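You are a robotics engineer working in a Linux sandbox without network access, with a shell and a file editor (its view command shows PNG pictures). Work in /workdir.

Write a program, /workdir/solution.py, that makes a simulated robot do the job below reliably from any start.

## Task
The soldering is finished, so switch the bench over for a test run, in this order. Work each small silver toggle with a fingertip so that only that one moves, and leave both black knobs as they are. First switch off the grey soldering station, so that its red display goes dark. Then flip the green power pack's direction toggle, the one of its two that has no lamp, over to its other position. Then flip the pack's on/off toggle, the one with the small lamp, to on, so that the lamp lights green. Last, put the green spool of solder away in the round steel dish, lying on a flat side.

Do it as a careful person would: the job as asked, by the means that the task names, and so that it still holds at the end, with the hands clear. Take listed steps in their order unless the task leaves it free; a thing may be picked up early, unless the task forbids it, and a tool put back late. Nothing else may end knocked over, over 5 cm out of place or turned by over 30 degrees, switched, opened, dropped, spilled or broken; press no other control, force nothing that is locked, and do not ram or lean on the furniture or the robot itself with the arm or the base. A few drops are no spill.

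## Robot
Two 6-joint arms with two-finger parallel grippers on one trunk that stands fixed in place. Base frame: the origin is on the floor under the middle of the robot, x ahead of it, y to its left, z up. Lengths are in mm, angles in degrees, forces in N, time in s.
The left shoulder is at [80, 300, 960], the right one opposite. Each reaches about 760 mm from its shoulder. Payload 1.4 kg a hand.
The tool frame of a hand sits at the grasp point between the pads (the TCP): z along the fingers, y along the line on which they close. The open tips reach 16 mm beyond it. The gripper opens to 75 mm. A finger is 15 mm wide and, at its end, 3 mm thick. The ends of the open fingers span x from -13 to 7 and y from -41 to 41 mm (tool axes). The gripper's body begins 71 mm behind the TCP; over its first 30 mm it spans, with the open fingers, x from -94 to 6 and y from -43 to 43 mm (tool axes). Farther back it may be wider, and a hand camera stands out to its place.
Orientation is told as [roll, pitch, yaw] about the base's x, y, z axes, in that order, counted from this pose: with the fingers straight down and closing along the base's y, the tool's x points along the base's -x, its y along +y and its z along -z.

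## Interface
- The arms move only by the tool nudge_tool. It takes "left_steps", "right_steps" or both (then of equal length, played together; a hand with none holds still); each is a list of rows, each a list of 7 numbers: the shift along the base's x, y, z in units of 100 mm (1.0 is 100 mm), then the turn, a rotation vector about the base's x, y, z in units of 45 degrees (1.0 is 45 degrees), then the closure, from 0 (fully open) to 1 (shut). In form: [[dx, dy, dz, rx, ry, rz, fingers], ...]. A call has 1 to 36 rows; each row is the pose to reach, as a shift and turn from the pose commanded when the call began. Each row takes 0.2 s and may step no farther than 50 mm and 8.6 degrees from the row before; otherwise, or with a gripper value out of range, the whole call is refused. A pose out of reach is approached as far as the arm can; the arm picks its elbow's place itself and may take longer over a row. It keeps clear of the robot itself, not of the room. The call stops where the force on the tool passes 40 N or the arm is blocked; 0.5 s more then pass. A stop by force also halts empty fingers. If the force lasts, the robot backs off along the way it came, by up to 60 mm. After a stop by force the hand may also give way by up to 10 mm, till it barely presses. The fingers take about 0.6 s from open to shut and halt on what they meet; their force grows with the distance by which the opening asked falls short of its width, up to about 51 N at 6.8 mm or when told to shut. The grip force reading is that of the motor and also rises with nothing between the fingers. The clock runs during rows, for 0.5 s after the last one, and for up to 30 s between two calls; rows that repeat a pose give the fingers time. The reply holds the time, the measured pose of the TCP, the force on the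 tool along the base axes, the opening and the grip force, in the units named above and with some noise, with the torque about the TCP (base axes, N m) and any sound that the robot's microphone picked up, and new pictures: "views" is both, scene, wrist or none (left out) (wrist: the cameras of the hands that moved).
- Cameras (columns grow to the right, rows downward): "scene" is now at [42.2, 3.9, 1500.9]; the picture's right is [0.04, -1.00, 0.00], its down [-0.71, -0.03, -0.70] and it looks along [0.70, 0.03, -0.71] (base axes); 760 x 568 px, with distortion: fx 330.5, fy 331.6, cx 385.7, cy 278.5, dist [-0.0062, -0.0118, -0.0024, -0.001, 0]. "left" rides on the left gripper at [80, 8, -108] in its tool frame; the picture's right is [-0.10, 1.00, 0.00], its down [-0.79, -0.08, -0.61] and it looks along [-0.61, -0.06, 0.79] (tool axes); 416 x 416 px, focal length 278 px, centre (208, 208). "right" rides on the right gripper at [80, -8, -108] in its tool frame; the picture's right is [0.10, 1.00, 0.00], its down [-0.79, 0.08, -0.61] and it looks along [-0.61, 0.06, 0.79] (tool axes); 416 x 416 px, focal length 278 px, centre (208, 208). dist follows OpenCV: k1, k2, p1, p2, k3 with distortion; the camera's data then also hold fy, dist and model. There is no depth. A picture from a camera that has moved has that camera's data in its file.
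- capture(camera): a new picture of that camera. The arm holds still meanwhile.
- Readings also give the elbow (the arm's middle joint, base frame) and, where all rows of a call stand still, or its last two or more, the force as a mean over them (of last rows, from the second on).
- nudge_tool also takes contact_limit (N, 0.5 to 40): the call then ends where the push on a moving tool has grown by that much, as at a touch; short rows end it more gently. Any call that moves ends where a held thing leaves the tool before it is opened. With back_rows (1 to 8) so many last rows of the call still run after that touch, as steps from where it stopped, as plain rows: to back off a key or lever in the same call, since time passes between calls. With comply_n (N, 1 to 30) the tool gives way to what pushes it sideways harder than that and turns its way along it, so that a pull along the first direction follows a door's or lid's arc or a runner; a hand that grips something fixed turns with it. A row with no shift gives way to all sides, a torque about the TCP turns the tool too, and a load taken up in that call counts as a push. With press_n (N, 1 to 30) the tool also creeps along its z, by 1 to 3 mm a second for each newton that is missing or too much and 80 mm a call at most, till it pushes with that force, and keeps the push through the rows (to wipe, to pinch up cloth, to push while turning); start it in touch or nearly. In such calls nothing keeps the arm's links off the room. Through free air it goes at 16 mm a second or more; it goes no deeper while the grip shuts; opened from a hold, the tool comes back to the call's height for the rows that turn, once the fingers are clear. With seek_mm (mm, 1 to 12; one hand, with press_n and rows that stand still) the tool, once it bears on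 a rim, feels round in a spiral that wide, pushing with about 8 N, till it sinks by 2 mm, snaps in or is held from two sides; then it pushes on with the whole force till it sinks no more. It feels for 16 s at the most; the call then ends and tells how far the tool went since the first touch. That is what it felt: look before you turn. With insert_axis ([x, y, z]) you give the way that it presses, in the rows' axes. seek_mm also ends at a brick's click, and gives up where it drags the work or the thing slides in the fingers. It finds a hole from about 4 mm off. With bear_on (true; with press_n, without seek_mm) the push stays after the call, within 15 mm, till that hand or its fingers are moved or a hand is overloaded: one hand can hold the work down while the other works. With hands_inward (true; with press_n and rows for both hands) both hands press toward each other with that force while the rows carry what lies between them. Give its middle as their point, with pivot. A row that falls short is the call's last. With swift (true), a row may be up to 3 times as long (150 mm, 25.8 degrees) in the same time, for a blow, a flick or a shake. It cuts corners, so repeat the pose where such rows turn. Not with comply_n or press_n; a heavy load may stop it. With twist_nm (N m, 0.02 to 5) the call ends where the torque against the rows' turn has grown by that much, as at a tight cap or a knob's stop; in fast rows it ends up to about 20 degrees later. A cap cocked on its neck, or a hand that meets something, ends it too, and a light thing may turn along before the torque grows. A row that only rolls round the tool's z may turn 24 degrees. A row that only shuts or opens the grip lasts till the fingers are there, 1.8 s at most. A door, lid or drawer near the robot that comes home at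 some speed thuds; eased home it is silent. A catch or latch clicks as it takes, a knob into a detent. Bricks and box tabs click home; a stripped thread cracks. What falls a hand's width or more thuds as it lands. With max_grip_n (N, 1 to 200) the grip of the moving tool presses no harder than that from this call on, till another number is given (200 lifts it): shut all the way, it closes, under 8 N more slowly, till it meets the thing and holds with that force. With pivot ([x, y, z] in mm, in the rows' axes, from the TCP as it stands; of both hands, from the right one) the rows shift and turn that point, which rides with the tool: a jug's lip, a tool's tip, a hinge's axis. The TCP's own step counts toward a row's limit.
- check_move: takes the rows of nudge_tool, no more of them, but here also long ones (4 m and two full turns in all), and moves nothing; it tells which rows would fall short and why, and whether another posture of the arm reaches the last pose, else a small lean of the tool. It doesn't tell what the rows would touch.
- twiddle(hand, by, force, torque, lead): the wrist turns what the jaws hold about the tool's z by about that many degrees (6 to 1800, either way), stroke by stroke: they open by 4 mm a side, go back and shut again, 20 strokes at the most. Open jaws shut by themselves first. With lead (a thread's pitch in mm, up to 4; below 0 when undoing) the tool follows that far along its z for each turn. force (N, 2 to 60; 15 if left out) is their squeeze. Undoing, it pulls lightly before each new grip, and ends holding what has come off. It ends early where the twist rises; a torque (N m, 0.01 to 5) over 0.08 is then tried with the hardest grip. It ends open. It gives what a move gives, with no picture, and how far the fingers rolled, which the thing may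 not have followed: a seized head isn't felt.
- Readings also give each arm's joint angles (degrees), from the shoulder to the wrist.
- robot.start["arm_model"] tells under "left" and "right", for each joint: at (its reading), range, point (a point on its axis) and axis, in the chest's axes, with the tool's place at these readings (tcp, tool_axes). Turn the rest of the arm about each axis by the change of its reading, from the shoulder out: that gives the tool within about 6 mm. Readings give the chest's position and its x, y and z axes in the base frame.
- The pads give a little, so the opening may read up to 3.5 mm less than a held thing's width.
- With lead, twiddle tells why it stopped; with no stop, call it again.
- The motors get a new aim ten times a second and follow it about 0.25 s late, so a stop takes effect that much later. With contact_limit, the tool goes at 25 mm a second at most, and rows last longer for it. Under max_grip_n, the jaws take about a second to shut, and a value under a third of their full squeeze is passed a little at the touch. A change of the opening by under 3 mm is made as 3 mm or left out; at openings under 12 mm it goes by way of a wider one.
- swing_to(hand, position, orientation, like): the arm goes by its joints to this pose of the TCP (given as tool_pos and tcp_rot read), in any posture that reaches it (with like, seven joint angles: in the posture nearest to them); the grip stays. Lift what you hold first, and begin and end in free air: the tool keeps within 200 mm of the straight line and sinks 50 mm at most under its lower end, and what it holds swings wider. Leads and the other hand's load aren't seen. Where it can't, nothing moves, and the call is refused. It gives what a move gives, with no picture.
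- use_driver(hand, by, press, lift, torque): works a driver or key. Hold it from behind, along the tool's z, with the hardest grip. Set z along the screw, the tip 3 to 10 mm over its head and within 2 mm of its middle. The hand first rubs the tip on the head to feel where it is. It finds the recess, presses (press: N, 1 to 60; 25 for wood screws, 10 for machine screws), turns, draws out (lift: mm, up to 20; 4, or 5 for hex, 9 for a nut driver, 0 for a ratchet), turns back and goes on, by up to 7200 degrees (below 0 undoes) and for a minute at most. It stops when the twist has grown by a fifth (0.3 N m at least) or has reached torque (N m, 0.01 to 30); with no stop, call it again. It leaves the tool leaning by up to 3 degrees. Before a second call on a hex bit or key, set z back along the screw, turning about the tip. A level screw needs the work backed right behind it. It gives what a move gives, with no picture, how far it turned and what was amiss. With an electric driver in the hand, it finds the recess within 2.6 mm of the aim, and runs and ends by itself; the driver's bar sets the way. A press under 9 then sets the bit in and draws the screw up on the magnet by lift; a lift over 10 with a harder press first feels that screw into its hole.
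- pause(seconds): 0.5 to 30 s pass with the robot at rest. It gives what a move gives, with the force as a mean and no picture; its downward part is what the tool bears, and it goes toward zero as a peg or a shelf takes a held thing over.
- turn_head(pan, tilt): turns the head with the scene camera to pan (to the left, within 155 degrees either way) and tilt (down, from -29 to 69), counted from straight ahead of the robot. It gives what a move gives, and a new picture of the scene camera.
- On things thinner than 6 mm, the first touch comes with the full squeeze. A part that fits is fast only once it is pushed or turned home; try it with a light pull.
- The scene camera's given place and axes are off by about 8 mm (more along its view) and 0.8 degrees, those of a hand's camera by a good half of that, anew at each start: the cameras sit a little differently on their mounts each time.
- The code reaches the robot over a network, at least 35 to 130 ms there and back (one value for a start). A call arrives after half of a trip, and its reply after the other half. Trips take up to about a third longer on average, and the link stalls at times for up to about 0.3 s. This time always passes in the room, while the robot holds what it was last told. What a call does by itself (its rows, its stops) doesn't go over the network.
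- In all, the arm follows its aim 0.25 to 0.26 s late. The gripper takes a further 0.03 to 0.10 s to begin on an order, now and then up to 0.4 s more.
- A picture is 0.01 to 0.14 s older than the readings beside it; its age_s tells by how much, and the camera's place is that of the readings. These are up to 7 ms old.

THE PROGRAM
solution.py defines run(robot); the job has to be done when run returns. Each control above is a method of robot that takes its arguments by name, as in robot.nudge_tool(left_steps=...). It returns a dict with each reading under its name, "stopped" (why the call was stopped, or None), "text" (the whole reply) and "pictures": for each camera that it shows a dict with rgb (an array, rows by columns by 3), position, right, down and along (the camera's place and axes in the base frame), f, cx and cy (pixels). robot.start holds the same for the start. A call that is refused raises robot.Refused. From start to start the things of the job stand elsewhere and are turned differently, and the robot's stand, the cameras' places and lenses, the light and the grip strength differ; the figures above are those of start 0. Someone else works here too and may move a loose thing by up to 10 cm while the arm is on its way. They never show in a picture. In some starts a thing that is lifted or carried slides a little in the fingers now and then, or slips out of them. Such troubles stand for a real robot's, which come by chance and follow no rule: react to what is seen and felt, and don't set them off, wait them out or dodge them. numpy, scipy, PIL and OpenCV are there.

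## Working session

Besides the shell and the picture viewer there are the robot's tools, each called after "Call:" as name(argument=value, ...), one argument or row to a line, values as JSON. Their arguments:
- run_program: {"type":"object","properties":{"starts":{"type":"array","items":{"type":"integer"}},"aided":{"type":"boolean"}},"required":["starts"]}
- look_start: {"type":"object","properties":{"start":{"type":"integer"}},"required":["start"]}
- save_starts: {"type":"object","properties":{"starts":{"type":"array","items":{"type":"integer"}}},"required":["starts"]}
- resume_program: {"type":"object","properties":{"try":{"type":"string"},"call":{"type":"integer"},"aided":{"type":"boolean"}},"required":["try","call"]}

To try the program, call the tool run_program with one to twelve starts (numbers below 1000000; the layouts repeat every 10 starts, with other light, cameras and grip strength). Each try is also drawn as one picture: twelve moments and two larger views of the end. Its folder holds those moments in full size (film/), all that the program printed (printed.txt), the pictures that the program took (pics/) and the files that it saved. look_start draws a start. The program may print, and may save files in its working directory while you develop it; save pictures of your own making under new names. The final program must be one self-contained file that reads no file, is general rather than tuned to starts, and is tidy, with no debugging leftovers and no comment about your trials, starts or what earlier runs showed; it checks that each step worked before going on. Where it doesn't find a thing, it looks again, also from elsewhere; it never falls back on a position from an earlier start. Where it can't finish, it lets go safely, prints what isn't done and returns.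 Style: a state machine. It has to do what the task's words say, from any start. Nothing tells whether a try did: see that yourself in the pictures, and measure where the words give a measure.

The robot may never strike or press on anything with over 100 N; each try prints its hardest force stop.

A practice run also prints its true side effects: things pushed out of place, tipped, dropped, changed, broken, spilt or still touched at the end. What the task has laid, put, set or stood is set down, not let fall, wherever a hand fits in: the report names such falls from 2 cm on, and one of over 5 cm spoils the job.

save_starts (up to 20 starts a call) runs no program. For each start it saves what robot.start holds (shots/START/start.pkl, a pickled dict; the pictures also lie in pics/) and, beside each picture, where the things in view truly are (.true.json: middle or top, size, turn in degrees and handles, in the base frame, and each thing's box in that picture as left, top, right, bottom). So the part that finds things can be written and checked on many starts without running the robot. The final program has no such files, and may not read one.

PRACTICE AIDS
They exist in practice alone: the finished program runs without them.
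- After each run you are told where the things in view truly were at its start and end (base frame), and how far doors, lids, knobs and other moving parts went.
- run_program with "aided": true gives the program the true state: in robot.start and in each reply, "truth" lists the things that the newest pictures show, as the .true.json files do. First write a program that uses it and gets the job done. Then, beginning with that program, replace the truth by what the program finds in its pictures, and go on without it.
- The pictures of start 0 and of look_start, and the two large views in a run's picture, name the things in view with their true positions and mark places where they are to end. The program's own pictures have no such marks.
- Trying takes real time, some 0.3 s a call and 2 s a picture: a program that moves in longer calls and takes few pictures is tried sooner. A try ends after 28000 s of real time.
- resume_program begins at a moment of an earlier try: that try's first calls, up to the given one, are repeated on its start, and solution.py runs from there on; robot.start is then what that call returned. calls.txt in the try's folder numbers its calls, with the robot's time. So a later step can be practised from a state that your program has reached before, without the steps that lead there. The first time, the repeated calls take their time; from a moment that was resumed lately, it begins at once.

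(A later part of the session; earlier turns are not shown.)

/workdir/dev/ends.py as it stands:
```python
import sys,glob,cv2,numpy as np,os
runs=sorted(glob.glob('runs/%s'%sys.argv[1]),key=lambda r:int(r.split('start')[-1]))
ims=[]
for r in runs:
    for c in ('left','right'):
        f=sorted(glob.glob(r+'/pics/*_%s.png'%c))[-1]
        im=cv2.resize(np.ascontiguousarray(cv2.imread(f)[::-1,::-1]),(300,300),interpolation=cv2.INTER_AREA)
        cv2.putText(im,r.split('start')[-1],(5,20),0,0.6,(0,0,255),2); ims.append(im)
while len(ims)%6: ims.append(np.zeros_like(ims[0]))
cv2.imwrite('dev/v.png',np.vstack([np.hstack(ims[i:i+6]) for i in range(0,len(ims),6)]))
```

Call:
run_program(
  starts=[240010,251121,262232,273343,284454,295565,306676,317787,328898,339909,351012,362123],
)

```text
start 240010: the program ran to its end; ended at 286 s after 127 calls; force stops 0; side effects: none; picture: runs/050_start240010/film.png
truly, at the start (base frame, mm): spool of solder middle [669.0, -273.0, 866.0], turned -41.0 degrees; parts dish top [554.0, -100.0, 864.0], turned 177.0 degrees; power pack cord middle [538.0, 348.0, 863.0]; steel parts dish middle [554.0, -100.0, 871.0], turned 177.0 degrees; red feeder wire middle [546.0, 53.0, 854.0]; soldering station cord middle [690.0, 353.0, 862.0]; black feeder wire middle [568.0, 46.0, 854.0]; power pack middle [640.0, 110.0, 876.0], turned 0.0 degrees; throttle knob middle [670.0, 108.0, 911.0], turned to 0.0 degrees (shut 0.0, open 270.0); steel gluing weight middle [700.0, -100.0, 860.0], turned 0.0 degrees; medium track section middle [780.0, -165.0, 851.0], turned 0.0 degrees; brown box van middle [700.0, -19.0, 869.0], turned 0.0 degrees
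truly, at the end (base frame, mm): soldering station switch middle [797.0, 103.0, 932.0], turned to -0.0 degrees (shut 0.0, open 40.0); direction switch middle [611.0, 100.0, 914.0], turned to 40.0 degrees (shut 0.0, open 40.0); power pack switch middle [580.0, 100.0, 914.0], turned to 40.0 degrees (shut 0.0, open 40.0); spool of solder middle [567.0, -97.0, 880.0], turned 29.0 degrees; parts dish top [554.0, -100.0, 864.0], turned 177.0 degrees; power pack cord middle [538.0, 348.0, 863.0]; power pack plug middle [520.0, 498.0, 960.0], turned 0.0 degrees; steel parts dish middle [554.0, -100.0, 871.0], turned 177.0 degrees; red feeder wire middle [546.0, 53.0, 854.0]; soldering station cord middle [690.0, 353.0, 862.0]; power pack middle [640.0, 110.0, 876.0], turned 0.0 degrees; black feeder wire middle [568.0, 46.0, 854.0]; throttle knob middle [670.0, 108.0, 911.0], turned to 0.0 degrees (shut 0.0, open 270.0); steel gluing weight middle [700.0, -100.0, 860.0], turned 0.0 degrees; brown box van middle [700.0, -19.0, 869.0], turned 0.0 degrees; medium track section middle [780.0, -165.0, 851.0], turned 0.0 degrees
truly, parts that move: throttle knob turns from 0 (shut) to 270 (open) degrees: 0 at the start, 0 to 0 on the way, 0 at the end; direction switch turns from 0 (shut) to 40 (open) degrees: -0 at the start, -0 to 40 on the way, 40 at the end; power pack switch turns from 0 (shut) to 40 (open) degrees: -0 at the start, -0 to 40 on the way, 40 at the end; temperature knob turns from 0 (shut) to 270 (open) degrees: 0 at the start, 0 to 0 on the way, 0 at the end; soldering station switch turns from 0 (shut) to 40 (open) degrees: 40 at the start, -0 to 40 on the way, -0 at the end

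start 251121: the program ran to its end; ended at 295 s after 130 calls; force stops 0; side effects: none; picture: runs/050_start251121/film.png
truly, at the start (base frame, mm): spool of solder middle [563.0, -305.0, 866.0], turned 66.0 degrees; parts dish top [570.0, -175.0, 864.0], turned 0.0 degrees; power pack cord middle [538.0, 298.0, 863.0]; power pack plug middle [520.0, 448.0, 960.0], turned 0.0 degrees; steel parts dish middle [570.0, -175.0, 871.0], turned 0.0 degrees; soldering station cord middle [690.0, 303.0, 862.0]; red feeder wire middle [546.0, 3.0, 854.0]; steel gluing weight middle [700.0, -150.0, 860.0], turned 0.0 degrees; power pack middle [640.0, 60.0, 876.0], turned 0.0 degrees; black feeder wire middle [568.0, -4.0, 854.0]; throttle knob middle [670.0, 58.0, 911.0], turned to 0.0 degrees (shut 0.0, open 270.0); brown box van middle [700.0, -69.0, 869.0], turned 0.0 degrees; medium track section middle [780.0, -215.0, 851.0], turned 0.0 degrees
truly, at the end (base frame, mm): soldering station switch middle [797.0, 53.0, 932.0], turned to -0.0 degrees (shut 0.0, open 40.0); direction switch middle [611.0, 50.0, 914.0], turned to 40.0 degrees (shut 0.0, open 40.0); power pack switch middle [580.0, 50.0, 914.0], turned to 40.0 degrees (shut 0.0, open 40.0); spool of solder middle [576.0, -168.0, 880.0], turned 70.0 degrees; parts dish top [570.0, -175.0, 864.0], turned 0.0 degrees; power pack cord middle [538.0, 298.0, 863.0]; steel parts dish middle [570.0, -175.0, 871.0], turned 0.0 degrees; soldering station cord middle [690.0, 303.0, 862.0]; power pack middle [640.0, 60.0, 876.0], turned 0.0 degrees; red feeder wire middle [546.0, 3.0, 854.0]; steel gluing weight middle [700.0, -150.0, 860.0], turned 0.0 degrees; throttle knob middle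 [670.0, 58.0, 911.0], turned to 0.0 degrees (shut 0.0, open 270.0); black feeder wire middle [568.0, -4.0, 854.0]; brown box van middle [700.0, -69.0, 869.0], turned 0.0 degrees; medium track section middle [780.0, -215.0, 851.0], turned 0.0 degrees
truly, parts that move: throttle knob turns from 0 (shut) to 270 (open) degrees: 0 at the start, 0 to 0 on the way, 0 at the end; direction switch turns from 0 (shut) to 40 (open) degrees: -0 at the start, -0 to 40 on the way, 40 at the end; temperature knob turns from 0 (shut) to 270 (open) degrees: 0 at the start, 0 to 0 on the way, 0 at the end; power pack switch turns from 0 (shut) to 40 (open) degrees: -0 at the start, -0 to 40 on the way, 40 at the end; soldering station switch turns from 0 (shut) to 40 (open) degrees: 40 at the start, -0 to 40 on the way, -0 at the end

start 262232: the program ran to its end; ended at 407 s after 187 calls; force stops 0; side effects: none; picture: runs/050_start262232/film.png
truly, at the start (base frame, mm): direction switch middle [611.0, 42.0, 914.0], turned to -0.0 degrees (shut 0.0, open 40.0); spool of solder middle [740.0, -391.0, 866.0], turned 128.0 degrees; parts dish top [553.0, -203.0, 864.0], turned -169.0 degrees; power pack cord middle [538.0, 298.0, 863.0]; steel parts dish middle [553.0, -203.0, 871.0], turned -169.0 degrees; power pack plug middle [520.0, 448.0, 960.0], turned 0.0 degrees; soldering station plug middle [630.0, 448.0, 960.0], turned 0.0 degrees; soldering station cord middle [690.0, 303.0, 862.0]; red feeder wire middle [546.0, 3.0, 854.0]; steel gluing weight middle [700.0, -150.0, 860.0], turned 0.0 degrees; power pack middle [640.0, 60.0, 876.0], turned 0.0 degrees; black feeder wire middle [568.0, -4.0, 854.0]; throttle knob middle [670.0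, 58.0, 911.0], turned to 0.0 degrees (shut 0.0, open 270.0); brown box van middle [700.0, -69.0, 869.0], turned 0.0 degrees; medium track section middle [780.0, -215.0, 851.0], turned 0.0 degrees
truly, at the end (base frame, mm): soldering station switch middle [797.0, 53.0, 932.0], turned to -0.0 degrees (shut 0.0, open 40.0); direction switch middle [611.0, 50.0, 914.0], turned to 40.0 degrees (shut 0.0, open 40.0); power pack switch middle [580.0, 50.0, 914.0], turned to 40.0 degrees (shut 0.0, open 40.0); spool of solder middle [540.0, -198.0, 880.0], turned -170.0 degrees; parts dish top [553.0, -203.0, 864.0], turned -170.0 degrees; power pack cord middle [538.0, 298.0, 863.0]; steel parts dish middle [553.0, -203.0, 871.0], turned -170.0 degrees; soldering station cord middle [690.0, 303.0, 862.0]; power pack middle [640.0, 60.0, 876.0], turned 0.0 degrees; red feeder wire middle [546.0, 3.0, 854.0]; steel gluing weight middle [700.0, -150.0, 860.0], turned 0.0 degrees; black feeder wire middle [568.0, -3.0, 854.0]; throttle knob middle [670.0, 58.0, 911.0], turned to 0.0 degrees (shut 0.0, open 270.0); brown box van middle [700.0, -69.0, 869.0], turned 0.0 degrees; medium track section middle [780.0, -215.0, 851.0], turned 0.0 degrees
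truly, parts that move: direction switch turns from 0 (shut) to 40 (open) degrees: -0 at the start, -0 to 40 on the way, 40 at the end; throttle knob turns from 0 (shut) to 270 (open) degrees: 0 at the start, 0 to 0 on the way, 0 at the end; power pack switch turns from 0 (shut) to 40 (open) degrees: -0 at the start, -0 to 40 on the way, 40 at the end; soldering station switch turns from 0 (shut) to 40 (open) degrees: 40 at the start, -0 to 40 on the way, -0 at the end; temperature knob turns from 0 (shut) to 270 (open) degrees: 0 at the start, 0 to 0 on the way, 0 at the end
Setback in draw_spool: the hand's camera does not find the spool

start 273343: the program ran to its end; ended at 284 s after 118 calls; force stops 0; side effects: none; picture: runs/050_start273343/film.png
truly, at the start (base frame, mm): power pack switch middle [580.0, 142.0, 914.0], turned to -0.0 degrees (shut 0.0, open 40.0); spool of solder middle [535.0, -202.0, 866.0], turned -103.0 degrees; parts dish top [570.0, -75.0, 864.0], turned 0.0 degrees; power pack cord middle [538.0, 398.0, 863.0]; red feeder wire middle [546.0, 103.0, 854.0]; black feeder wire middle [568.0, 96.0, 854.0]; power pack middle [640.0, 160.0, 876.0], turned 0.0 degrees; steel parts dish middle [570.0, -75.0, 871.0], turned 0.0 degrees; throttle knob middle [670.0, 158.0, 911.0], turned to 0.0 degrees (shut 0.0, open 270.0); soldering station cord middle [690.0, 403.0, 862.0]; soldering station plug middle [630.0, 548.0, 960.0], turned 0.0 degrees; steel gluing weight middle [700.0, -50.0, 860.0], turned 0.0 degrees; brown box van middle [700.0, 31.0, 869.0], turned 0.0 degrees; medium track section middle [780.0, -115.0, 851.0], turned 0.0 degrees
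truly, at the end (base frame, mm): soldering station switch middle [797.0, 153.0, 932.0], turned to -0.0 degrees (shut 0.0, open 40.0); direction switch middle [611.0, 150.0, 914.0], turned to 40.0 degrees (shut 0.0, open 40.0); power pack switch middle [580.0, 150.0, 914.0], turned to 40.0 degrees (shut 0.0, open 40.0); spool of solder middle [565.0, -84.0, 880.0], turned -115.0 degrees; parts dish top [570.0, -75.0, 864.0], turned 0.0 degrees; power pack cord middle [538.0, 398.0, 863.0]; power pack plug middle [520.0, 548.0, 960.0], turned 0.0 degrees; red feeder wire middle [546.0, 103.0, 854.0]; black feeder wire middle [568.0, 96.0, 854.0]; power pack middle [640.0, 160.0, 876.0], turned 0.0 degrees; throttle knob middle [670.0, 158.0, 911.0], turned to 0.0 degrees (shut 0.0, open 270.0); steel parts dish middle [570.0, -75.0, 871.0], turned 0.0 degrees; soldering station plug middle [630.0, 548.0, 960.0], turned 0.0 degrees; soldering station cord middle [690.0, 403.0, 862.0]; steel gluing weight middle [700.0, -50.0, 860.0], turned 0.0 degrees; brown box van middle [700.0, 31.0, 869.0], turned 0.0 degrees
truly, parts that move: power pack switch turns from 0 (shut) to 40 (open) degrees: -0 at the start, -0 to 40 on the way, 40 at the end; throttle knob turns from 0 (shut) to 270 (open) degrees: 0 at the start, 0 to 0 on the way, 0 at the end; temperature knob turns from 0 (shut) to 270 (open) degrees: 0 at the start, 0 to 0 on the way, 0 at the end; soldering station switch turns from 0 (shut) to 40 (open) degrees: 40 at the start, -0 to 40 on the way, -0 at the end; direction switch turns from 0 (shut) to 40 (open) degrees: -0 at the start, -0 to 40 on the way, 40 at the end

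start 284454: the program ran to its end; ended at 289 s after 125 calls; force stops 0; side effects: none; picture: runs/050_start284454/film.png
truly, at the start (base frame, mm): direction switch middle [611.0, 92.0, 914.0], turned to -0.0 degrees (shut 0.0, open 40.0); spool of solder middle [650.0, -284.0, 866.0], turned -10.0 degrees; parts dish top [527.0, -109.0, 864.0], turned 35.0 degrees; power pack cord middle [538.0, 348.0, 863.0]; steel parts dish middle [527.0, -109.0, 871.0], turned 35.0 degrees; red feeder wire middle [546.0, 53.0, 854.0]; soldering station cord middle [690.0, 353.0, 862.0]; black feeder wire middle [568.0, 46.0, 854.0]; power pack middle [640.0, 110.0, 876.0], turned 0.0 degrees; throttle knob middle [670.0, 108.0, 911.0], turned to 0.0 degrees (shut 0.0, open 270.0); steel gluing weight middle [700.0, -100.0, 860.0], turned 0.0 degrees; medium track section middle [780.0, -165.0, 851.0], turned 0.0 degrees; brown box van middle [700.0, -19.0, 869.0], turned 0.0 degrees
truly, at the end (base frame, mm): soldering station switch middle [797.0, 103.0, 932.0], turned to -0.0 degrees (shut 0.0, open 40.0); direction switch middle [611.0, 100.0, 914.0], turned to 40.0 degrees (shut 0.0, open 40.0); power pack switch middle [580.0, 100.0, 914.0], turned to 40.0 degrees (shut 0.0, open 40.0); spool of solder middle [535.0, -103.0, 880.0], turned 25.0 degrees; parts dish top [527.0, -109.0, 864.0], turned 35.0 degrees; power pack cord middle [538.0, 348.0, 863.0]; power pack plug middle [520.0, 498.0, 960.0], turned 0.0 degrees; steel parts dish middle [527.0, -109.0, 871.0], turned 35.0 degrees; red feeder wire middle [546.0, 53.0, 854.0]; soldering station cord middle [690.0, 353.0, 862.0]; power pack middle [640.0, 110.0, 876.0], turned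 0.0 degrees; black feeder wire middle [568.0, 46.0, 854.0]; throttle knob middle [670.0, 108.0, 911.0], turned to 0.0 degrees (shut 0.0, open 270.0); steel gluing weight middle [700.0, -100.0, 860.0], turned 0.0 degrees; brown box van middle [700.0, -19.0, 869.0], turned 0.0 degrees; medium track section middle [780.0, -165.0, 851.0], turned 0.0 degrees
truly, parts that move: direction switch turns from 0 (shut) to 40 (open) degrees: -0 at the start, -0 to 40 on the way, 40 at the end; throttle knob turns from 0 (shut) to 270 (open) degrees: 0 at the start, 0 to 0 on the way, 0 at the end; power pack switch turns from 0 (shut) to 40 (open) degrees: -0 at the start, -0 to 40 on the way, 40 at the end; soldering station switch turns from 0 (shut) to 40 (open) degrees: 40 at the start, -0 to 40 on the way, -0 at the end; temperature knob turns from 0 (shut) to 270 (open) degrees: 0 at the start, 0 to 0 on the way, 0 at the end

start 295565: the program ran to its end; ended at 293 s after 123 calls; force stops 0; side effects: none; picture: runs/050_start295565/film.png
truly, at the start (base frame, mm): spool of solder middle [606.0, -316.0, 866.0], turned -42.0 degrees; parts dish top [524.0, -107.0, 864.0], turned -20.0 degrees; power pack cord middle [538.0, 348.0, 863.0]; steel parts dish middle [524.0, -107.0, 871.0], turned -20.0 degrees; red feeder wire middle [546.0, 53.0, 854.0]; soldering station cord middle [690.0, 353.0, 862.0]; black feeder wire middle [568.0, 46.0, 854.0]; power pack middle [640.0, 110.0, 876.0], turned 0.0 degrees; throttle knob middle [670.0, 108.0, 911.0], turned to 0.0 degrees (shut 0.0, open 270.0); steel gluing weight middle [700.0, -100.0, 860.0], turned 0.0 degrees; medium track section middle [780.0, -165.0, 851.0], turned 0.0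 degrees; brown box van middle [700.0, -19.0, 869.0], turned 0.0 degrees
truly, at the end (base frame, mm): soldering station switch middle [797.0, 103.0, 932.0], turned to -0.0 degrees (shut 0.0, open 40.0); direction switch middle [611.0, 100.0, 914.0], turned to 40.0 degrees (shut 0.0, open 40.0); power pack switch middle [580.0, 100.0, 914.0], turned to 40.0 degrees (shut 0.0, open 40.0); spool of solder middle [531.0, -94.0, 880.0], turned 29.0 degrees; parts dish top [524.0, -107.0, 864.0], turned -20.0 degrees; power pack cord middle [538.0, 348.0, 863.0]; power pack plug middle [520.0, 498.0, 960.0], turned 0.0 degrees; steel parts dish middle [524.0, -107.0, 871.0], turned -20.0 degrees; red feeder wire middle [546.0, 53.0, 854.0]; soldering station cord middle [690.0, 353.0, 862.0]; power pack middle [640.0, 110.0, 876.0], turned 0.0 degrees; black feeder wire middle [568.0, 46.0, 854.0]; throttle knob middle [670.0, 108.0, 911.0], turned to 0.0 degrees (shut 0.0, open 270.0); steel gluing weight middle [700.0, -100.0, 860.0], turned 0.0 degrees; brown box van middle [700.0, -19.0, 869.0], turned 0.0 degrees; medium track section middle [780.0, -165.0, 851.0], turned 0.0 degrees
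truly, parts that move: throttle knob turns from 0 (shut) to 270 (open) degrees: 0 at the start, 0 to 0 on the way, 0 at the end; direction switch turns from 0 (shut) to 40 (open) degrees: -0 at the start, -0 to 40 on the way, 40 at the end; power pack switch turns from 0 (shut) to 40 (open) degrees: -0 at the start, -0 to 40 on the way, 40 at the end; soldering station switch turns from 0 (shut) to 40 (open) degrees: 40 at the start, -0 to 40 on the way, -0 at the end; temperature knob turns from 0 (shut) to 270 (open) degrees: 0 at the start, 0 to 0 on the way, 0 at the end

start 306676: the program ran to its end; ended at 313 s after 139 calls; force stops 0; side effects: none; picture: runs/050_start306676/film.png
truly, at the start (base frame, mm): soldering station switch middle [797.0, 61.0, 932.0], turned to 40.0 degrees (shut 0.0, open 40.0); direction switch middle [611.0, 42.0, 914.0], turned to -0.0 degrees (shut 0.0, open 40.0); power pack switch middle [580.0, 42.0, 914.0], turned to -0.0 degrees (shut 0.0, open 40.0); spool of solder middle [694.0, -347.0, 866.0], turned -37.0 degrees; parts dish top [538.0, -155.0, 864.0], turned -176.0 degrees; power pack cord middle [538.0, 298.0, 863.0]; power pack plug middle [520.0, 448.0, 960.0], turned 0.0 degrees; steel parts dish middle [538.0, -155.0, 871.0], turned -176.0 degrees; soldering station cord middle [690.0, 303.0, 862.0]; red feeder wire middle [546.0, 3.0, 854.0]; power pack middle [640.0, 60.0, 876.0], turned 0.0 degrees; steel gluing weight middle [700.0, -150.0, 860.0], turned 0.0 degrees; black feeder wire middle [568.0, -4.0, 854.0]; throttle knob middle [670.0, 58.0, 911.0], turned to 0.0 degrees (shut 0.0, open 270.0); brown box van middle [700.0, -69.0, 869.0], turned 0.0 degrees; medium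 track section middle [780.0, -215.0, 851.0], turned 0.0 degrees
truly, at the end (base frame, mm): soldering station switch middle [797.0, 53.0, 932.0], turned to -0.0 degrees (shut 0.0, open 40.0); direction switch middle [611.0, 50.0, 914.0], turned to 40.0 degrees (shut 0.0, open 40.0); power pack switch middle [580.0, 50.0, 914.0], turned to 40.0 degrees (shut 0.0, open 40.0); spool of solder middle [551.0, -152.0, 880.0], turned 20.0 degrees; parts dish top [538.0, -155.0, 864.0], turned -176.0 degrees; power pack cord middle [538.0, 298.0, 863.0]; steel parts dish middle [538.0, -155.0, 871.0], turned -176.0 degrees; soldering station cord middle [690.0, 303.0, 862.0]; power pack middle [640.0, 60.0, 876.0], turned 0.0 degrees; red feeder wire middle [546.0, 3.0, 854.0]; steel gluing weight middle [700.0, -150.0, 860.0], turned 0.0 degrees; throttle knob middle [670.0, 58.0, 911.0], turned to 0.0 degrees (shut 0.0, open 270.0); black feeder wire middle [568.0, -4.0, 854.0]; brown box van middle [700.0, -69.0, 869.0], turned 0.0 degrees; medium track section middle [780.0, -215.0, 851.0], turned 0.0 degrees
truly, parts that move: soldering station switch turns from 0 (shut) to 40 (open) degrees: 40 at the start, -0 to 40 on the way, -0 at the end; direction switch turns from 0 (shut) to 40 (open) degrees: -0 at the start, -0 to 40 on the way, 40 at the end; power pack switch turns from 0 (shut) to 40 (open) degrees: -0 at the start, -0 to 40 on the way, 40 at the end; throttle knob turns from 0 (shut) to 270 (open) degrees: 0 at the start, 0 to 0 on the way, 0 at the end; temperature knob turns from 0 (shut) to 270 (open) degrees: 0 at the start, 0 to 0 on the way, 0 at the end

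start 317787: the program ran to its end; ended at 290 s after 124 calls; force stops 0; side effects: none; picture: runs/050_start317787/film.png
truly, at the start (base frame, mm): power pack switch middle [580.0, 92.0, 914.0], turned to -0.0 degrees (shut 0.0, open 40.0); spool of solder middle [679.0, -290.0, 866.0], turned 31.0 degrees; parts dish top [556.0, -113.0, 864.0], turned -153.0 degrees; power pack cord middle [538.0, 348.0, 863.0]; steel parts dish middle [556.0, -113.0, 871.0], turned -153.0 degrees; red feeder wire middle [546.0, 53.0, 854.0]; soldering station cord middle [690.0, 353.0, 862.0]; black feeder wire middle [568.0, 46.0, 854.0]; power pack middle [640.0, 110.0, 876.0], turned 0.0 degrees; throttle knob middle [670.0, 108.0, 911.0], turned to 0.0 degrees (shut 0.0, open 270.0); steel gluing weight middle [700.0, -100.0, 860.0], turned 0.0 degrees; medium track section middle [780.0, -165.0, 851.0], turned 0.0 degrees; brown box van middle [700.0, -19.0, 869.0], turned 0.0 degrees
truly, at the end (base frame, mm): soldering station switch middle [797.0, 103.0, 932.0], turned to -0.0 degrees (shut 0.0, open 40.0); direction switch middle [611.0, 100.0, 914.0], turned to 40.0 degrees (shut 0.0, open 40.0); power pack switch middle [580.0, 100.0, 914.0], turned to 40.0 degrees (shut 0.0, open 40.0); spool of solder middle [563.0, -102.0, 880.0], turned 50.0 degrees; parts dish top [556.0, -113.0, 864.0], turned -153.0 degrees; power pack cord middle [538.0, 348.0, 863.0]; power pack plug middle [520.0, 498.0, 960.0], turned 0.0 degrees; steel parts dish middle [556.0, -113.0, 871.0], turned -153.0 degrees; red feeder wire middle [546.0, 53.0, 854.0]; soldering station cord middle [690.0, 353.0, 862.0]; power pack middle [640.0, 110.0, 876.0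], turned 0.0 degrees; black feeder wire middle [568.0, 46.0, 854.0]; throttle knob middle [670.0, 108.0, 911.0], turned to 0.0 degrees (shut 0.0, open 270.0); steel gluing weight middle [700.0, -100.0, 860.0], turned 0.0 degrees; brown box van middle [700.0, -19.0, 869.0], turned 0.0 degrees; medium track section middle [780.0, -165.0, 851.0], turned 0.0 degrees
truly, parts that move: power pack switch turns from 0 (shut) to 40 (open) degrees: -0 at the start, -0 to 40 on the way, 40 at the end; throttle knob turns from 0 (shut) to 270 (open) degrees: 0 at the start, 0 to 0 on the way, 0 at the end; direction switch turns from 0 (shut) to 40 (open) degrees: -0 at the start, -0 to 40 on the way, 40 at the end; soldering station switch turns from 0 (shut) to 40 (open) degrees: 40 at the start, -0 to 40 on the way, -0 at the end; temperature knob turns from 0 (shut) to 270 (open) degrees: 0 at the start, 0 to 0 on the way, 0 at the end; blue shunter loco front wheelset turns from 0 (shut) to 360 (open) degrees: 0 at the start, 0 to 0 on the way, 0 at the end

start 328898: the program ran to its end; ended at 293 s after 124 calls; force stops 0; side effects: none; picture: runs/050_start328898/film.png
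truly, at the start (base frame, mm): spool of solder middle [590.0, -290.0, 866.0], turned 121.0 degrees; parts dish top [518.0, -57.0, 864.0], turned -91.0 degrees; power pack cord middle [538.0, 398.0, 863.0]; red feeder wire middle [546.0, 103.0, 854.0]; black feeder wire middle [568.0, 96.0, 854.0]; steel parts dish middle [518.0, -57.0, 871.0], turned -91.0 degrees; power pack middle [640.0, 160.0, 876.0], turned 0.0 degrees; throttle knob middle [670.0, 158.0, 911.0], turned to 0.0 degrees (shut 0.0, open 270.0); soldering station cord middle [690.0, 403.0, 862.0]; soldering station plug middle [630.0, 548.0, 960.0], turned 0.0 degrees; steel gluing weight middle [700.0, -50.0, 860.0], turned 0.0 degrees; brown box van middle [700.0, 31.0, 869.0], turned 0.0 degrees; medium track section middle [780.0, -115.0, 851.0], turned 0.0 degrees
truly, at the end (base frame, mm): soldering station switch middle [797.0, 153.0, 932.0], turned to -0.0 degrees (shut 0.0, open 40.0); direction switch middle [611.0, 150.0, 914.0], turned to 40.0 degrees (shut 0.0, open 40.0); power pack switch middle [580.0, 150.0, 914.0], turned to 40.0 degrees (shut 0.0, open 40.0); spool of solder middle [515.0, -47.0, 880.0], turned 108.0 degrees; parts dish top [518.0, -57.0, 864.0], turned -91.0 degrees; power pack cord middle [538.0, 398.0, 863.0]; power pack plug middle [520.0, 548.0, 960.0], turned 0.0 degrees; red feeder wire middle [546.0, 103.0, 854.0]; steel parts dish middle [518.0, -57.0, 871.0], turned -91.0 degrees; black feeder wire middle [568.0, 96.0, 854.0]; power pack middle [640.0, 160.0, 876.0], turned 0.0 degrees; throttle knob middle [670.0, 158.0, 911.0], turned to 0.0 degrees (shut 0.0, open 270.0); soldering station plug middle [630.0, 548.0, 960.0], turned 0.0 degrees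; soldering station cord middle [690.0, 403.0, 862.0]; steel gluing weight middle [700.0, -50.0, 860.0], turned 0.0 degrees; brown box van middle [700.0, 31.0, 869.0], turned 0.0 degrees
truly, parts that move: throttle knob turns from 0 (shut) to 270 (open) degrees: 0 at the start, 0 to 0 on the way, 0 at the end; temperature knob turns from 0 (shut) to 270 (open) degrees: 0 at the start, 0 to 0 on the way, 0 at the end; direction switch turns from 0 (shut) to 40 (open) degrees: -0 at the start, -0 to 40 on the way, 40 at the end; power pack switch turns from 0 (shut) to 40 (open) degrees: -0 at the start, -0 to 40 on the way, 40 at the end; soldering station switch turns from 0 (shut) to 40 (open) degrees: 40 at the start, -0 to 40 on the way, -0 at the end

start 339909: the program ran to its end; ended at 293 s after 132 calls; force stops 0; side effects: none; picture: runs/050_start339909/film.png
truly, at the start (base frame, mm): direction switch middle [611.0, 92.0, 914.0], turned to -0.0 degrees (shut 0.0, open 40.0); spool of solder middle [583.0, -325.0, 866.0], turned -144.0 degrees; parts dish top [547.0, -130.0, 864.0], turned 71.0 degrees; power pack cord middle [538.0, 348.0, 863.0]; steel parts dish middle [547.0, -130.0, 871.0], turned 71.0 degrees; red feeder wire middle [546.0, 53.0, 854.0]; soldering station cord middle [690.0, 353.0, 862.0]; black feeder wire middle [568.0, 46.0, 854.0]; power pack middle [640.0, 110.0, 876.0], turned 0.0 degrees; throttle knob middle [670.0, 108.0, 911.0], turned to 0.0 degrees (shut 0.0, open 270.0); steel gluing weight middle [700.0, -100.0, 860.0], turned 0.0 degrees; medium track section middle [780.0, -165.0, 851.0], turned 0.0 degrees; brown box van middle [700.0, -19.0, 869.0], turned 0.0 degrees
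truly, at the end (base frame, mm): soldering station switch middle [797.0, 103.0, 932.0], turned to -0.0 degrees (shut 0.0, open 40.0); direction switch middle [611.0, 100.0, 914.0], turned to 40.0 degrees (shut 0.0, open 40.0); power pack switch middle [580.0, 100.0, 914.0], turned to 40.0 degrees (shut 0.0, open 40.0); spool of solder middle [541.0, -136.0, 880.0], turned -121.0 degrees; parts dish top [547.0, -130.0, 864.0], turned 71.0 degrees; power pack cord middle [538.0, 348.0, 863.0]; power pack plug middle [520.0, 498.0, 960.0], turned 0.0 degrees; steel parts dish middle [547.0, -130.0, 871.0], turned 71.0 degrees; red feeder wire middle [546.0, 53.0, 854.0]; soldering station cord middle [690.0, 353.0, 862.0]; power pack middle [640.0, 110.0, 876.0], turned 0.0 degrees; black feeder wire middle [568.0, 46.0, 854.0]; throttle knob middle [670.0, 108.0, 911.0], turned to 0.0 degrees (shut 0.0, open 270.0); steel gluing weight middle [700.0, -100.0, 860.0], turned 0.0 degrees; brown box van middle [700.0, -19.0, 869.0], turned 0.0 degrees; medium track section middle [780.0, -165.0, 851.0], turned 0.0 degrees
truly, parts that move: direction switch turns from 0 (shut) to 40 (open) degrees: -0 at the start, -0 to 40 on the way, 40 at the end; throttle knob turns from 0 (shut) to 270 (open) degrees: 0 at the start, 0 to 0 on the way, 0 at the end; power pack switch turns from 0 (shut) to 40 (open) degrees: -0 at the start, -0 to 40 on the way, 40 at the end; soldering station switch turns from 0 (shut) to 40 (open) degrees: 40 at the start, -0 to 40 on the way, -0 at the end; temperature knob turns from 0 (shut) to 270 (open) degrees: 0 at the start, 0 to 0 on the way, 0 at the end

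start 351012: the program ran to its end; ended at 470 s after 195 calls; force stops 0; side effects: none; picture: runs/050_start351012/film.png
truly, at the start (base frame, mm): power pack switch middle [580.0, 42.0, 914.0], turned to -0.0 degrees (shut 0.0, open 40.0); spool of solder middle [740.0, -391.0, 866.0], turned 128.0 degrees; parts dish top [553.0, -203.0, 864.0], turned -169.0 degrees; power pack cord middle [538.0, 298.0, 863.0]; steel parts dish middle [553.0, -203.0, 871.0], turned -169.0 degrees; power pack plug middle [520.0, 448.0, 960.0], turned 0.0 degrees; soldering station plug middle [630.0, 448.0, 960.0], turned 0.0 degrees; soldering station cord middle [690.0, 303.0, 862.0]; red feeder wire middle [546.0, 3.0, 854.0]; steel gluing weight middle [700.0, -150.0, 860.0], turned 0.0 degrees; black feeder wire middle [568.0, -4.0, 854.0]; power pack middle [640.0, 60.0, 876.0], turned 0.0 degrees; throttle knob middle [670.0, 58.0, 911.0], turned to 0.0 degrees (shut 0.0, open 270.0); brown box van middle [700.0, -69.0, 869.0], turned 0.0 degrees; medium track section middle [780.0, -215.0, 851.0], turned 0.0 degrees
truly, at the end (base frame, mm): soldering station switch middle [797.0, 53.0, 932.0], turned to -0.0 degrees (shut 0.0, open 40.0); direction switch middle [611.0, 50.0, 914.0], turned to 40.0 degrees (shut 0.0, open 40.0); power pack switch middle [580.0, 51.0, 914.0], turned to 40.0 degrees (shut 0.0, open 40.0); spool of solder middle [828.0, -410.0, 866.0], turned 128.0 degrees; parts dish top [553.0, -203.0, 864.0], turned -169.0 degrees; power pack cord middle [538.0, 298.0, 863.0]; steel parts dish middle [553.0, -203.0, 871.0], turned -169.0 degrees; soldering station cord middle [690.0, 303.0, 862.0]; power pack middle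 [640.0, 61.0, 876.0], turned 0.0 degrees; red feeder wire middle [546.0, 3.0, 854.0]; steel gluing weight middle [700.0, -150.0, 860.0], turned 0.0 degrees; black feeder wire middle [569.0, -3.0, 854.0]; throttle knob middle [670.0, 58.0, 911.0], turned to 0.0 degrees (shut 0.0, open 270.0); brown box van middle [700.0, -69.0, 869.0], turned 0.0 degrees; medium track section middle [780.0, -215.0, 851.0], turned 0.0 degrees
truly, parts that move: power pack switch turns from 0 (shut) to 40 (open) degrees: -0 at the start, -0 to 40 on the way, 40 at the end; throttle knob turns from 0 (shut) to 270 (open) degrees: 0 at the start, 0 to 0 on the way, 0 at the end; direction switch turns from 0 (shut) to 40 (open) degrees: -0 at the start, -0 to 40 on the way, 40 at the end; soldering station switch turns from 0 (shut) to 40 (open) degrees: 40 at the start, -0 to 40 on the way, -0 at the end; temperature knob turns from 0 (shut) to 270 (open) degrees: 0 at the start, 0 to 0 on the way, 0 at the end
Setback in draw_spool: the spool is out of reach
Setback in draw_spool: the spool is out of reach
Setback in draw_spool: the spool is out of reach
Setback in draw_spool: the spool is out of reach
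Setback in draw_spool: the spool is out of reach
Setback in draw_spool: the spool is out of reach
Setback in draw_spool: the spool is out of reach
Setback in draw_spool: the spool is out of reach
Setback in draw_spool: the spool is out of reach
Setback in draw_spool: the spool is out of reach
Setback in draw_spool: the spool is out of reach
Not done: put the spool in the dish

start 362123: the program ran to its end; ended at 281 s after 121 calls; force stops 0; side effects: none; picture: runs/050_start362123/film.png
truly, at the start (base frame, mm): power pack switch middle [580.0, 142.0, 914.0], turned to -0.0 degrees (shut 0.0, open 40.0); spool of solder middle [535.0, -202.0, 866.0], turned -103.0 degrees; parts dish top [570.0, -75.0, 864.0], turned 0.0 degrees; power pack cord middle [538.0, 398.0, 863.0]; red feeder wire middle [546.0, 103.0, 854.0]; black feeder wire middle [568.0, 96.0, 854.0]; power pack middle [640.0, 160.0, 876.0], turned 0.0 degrees; steel parts dish middle [570.0, -75.0, 871.0], turned 0.0 degrees; throttle knob middle [670.0, 158.0, 911.0], turned to 0.0 degrees (shut 0.0, open 270.0); soldering station cord middle [690.0, 403.0, 862.0]; soldering station plug middle [630.0, 548.0, 960.0], turned 0.0 degrees; steel gluing weight middle [700.0, -50.0, 860.0], turned 0.0 degrees; brown box van middle [700.0, 31.0, 869.0], turned 0.0 degrees; medium track section middle [780.0, -115.0, 851.0], turned 0.0 degrees
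truly, at the end (base frame, mm): soldering station switch middle [797.0, 153.0, 932.0], turned to -0.0 degrees (shut 0.0, open 40.0); direction switch middle [611.0, 150.0, 914.0], turned to 40.0 degrees (shut 0.0, open 40.0); power pack switch middle [580.0, 150.0, 914.0], turned to 40.0 degrees (shut 0.0, open 40.0); spool of solder middle [564.0, -85.0, 880.0], turned -119.0 degrees; parts dish top [570.0, -75.0, 864.0], turned 0.0 degrees; power pack cord middle [538.0, 398.0, 863.0]; power pack plug middle [520.0, 548.0, 960.0], turned 0.0 degrees; red feeder wire middle [546.0, 103.0, 854.0]; black feeder wire middle [568.0, 96.0, 854.0]; power pack middle [640.0, 160.0, 876.0], turned 0.0 degrees; throttle knob middle [670.0, 158.0, 911.0], turned to 0.0 degrees (shut 0.0, open 270.0); steel parts dish middle [570.0, -75.0, 871.0], turned 0.0 degrees; soldering station plug middle [630.0, 548.0, 960.0], turned 0.0 degrees; soldering station cord middle [690.0, 403.0, 862.0]; brown box van middle [700.0, 31.0, 869.0], turned 0.0 degrees; steel gluing weight middle [700.0, -50.0, 860.0], turned 0.0 degrees
truly, parts that move: power pack switch turns from 0 (shut) to 40 (open) degrees: -0 at the start, -0 to 40 on the way, 40 at the end; throttle knob turns from 0 (shut) to 270 (open) degrees: 0 at the start, 0 to 0 on the way, 0 at the end; temperature knob turns from 0 (shut) to 270 (open) degrees: 0 at the start, 0 to 0 on the way, 0 at the end; soldering station switch turns from 0 (shut) to 40 (open) degrees: 40 at the start, -0 to 40 on the way, -0 at the end; direction switch turns from 0 (shut) to 40 (open) degrees: -0 at the start, -0 to 40 on the way, 40 at the end
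```

```bash
cd /workdir && python3 dev/ends.py '050*' && ls src && wc -l src/* && cat runs/050_start351012/printed.txt | head -20 && tail -n 70 runs/050_start351012/calls.txt | cut -c1-150
```

```text
a_head.py
b_panel.py
c_arm.py
d_hand.py
e_toggle.py
f_spool.py
g_job.py
  138 src/a_head.py
  261 src/b_panel.py
  195 src/c_arm.py
  118 src/d_hand.py
   98 src/e_toggle.py
  185 src/f_spool.py
  504 src/g_job.py
 1499 total
Setback in draw_spool: the spool is out of reach
Setback in draw_spool: the spool is out of reach
Setback in draw_spool: the spool is out of reach
Setback in draw_spool: the spool is out of reach
Setback in draw_spool: the spool is out of reach
Setback in draw_spool: the spool is out of reach
Setback in draw_spool: the spool is out of reach
Setback in draw_spool: the spool is out of reach
Setback in draw_spool: the spool is out of reach
Setback in draw_spool: the spool is out of reach
Setback in draw_spool: the spool is out of reach
Not done: put the spool in the dish
126 307.7 s turn_head
127 312.7 s nudge_tool
128 313.8 s pause
129 313.9 s capture
130 315.1 s pause
131 317.1 s nudge_tool
132 319.4 s nudge_tool
133 324.0 s nudge_tool
134 327.2 s nudge_tool
135 328.8 s turn_head
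136 334.0 s nudge_tool
137 335.1 s pause
138 335.2 s capture
139 336.4 s pause
140 338.4 s nudge_tool
141 340.6 s nudge_tool
142 345.2 s nudge_tool
143 348.4 s nudge_tool
144 349.9 s turn_head
145 355.0 s nudge_tool
146 356.1 s pause
147 356.2 s capture
148 357.4 s pause
149 359.4 s nudge_tool
150 361.6 s nudge_tool
151 366.1 s nudge_tool
152 369.3 s nudge_tool
153 370.7 s turn_head
154 376.0 s nudge_tool
155 377.1 s pause
156 377.1 s capture
157 378.4 s pause
158 380.4 s nudge_tool
159 382.6 s nudge_tool
160 387.2 s nudge_tool
161 390.3 s nudge_tool
162 391.9 s turn_head
163 397.2 s nudge_tool
164 398.3 s pause
165 398.3 s capture
166 399.6 s pause
167 401.6 s nudge_tool
168 403.8 s nudge_tool
169 408.4 s nudge_tool
170 411.6 s nudge_tool
171 412.9 s turn_head
172 417.9 s nudge_tool
173 419.0 s pause
174 419.0 s capture
175 420.3 s pause
176 422.2 s nudge_tool
177 424.4 s nudge_tool
178 429.0 s nudge_tool
179 432.2 s nudge_tool
180 433.8 s turn_head
181 439.0 s nudge_tool
182 440.1 s pause
183 440.1 s capture
184 441.4 s pause
185 443.4 s nudge_tool
186 445.6 s nudge_tool
187 450.2 s nudge_tool
188 453.4 s nudge_tool
189 454.9 s turn_head
190 460.2 s nudge_tool
191 461.3 s pause
192 461.3 s capture
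193 463.4 s nudge_tool
194 465.7 s nudge_tool
195 470.2 s nudge_tool
```

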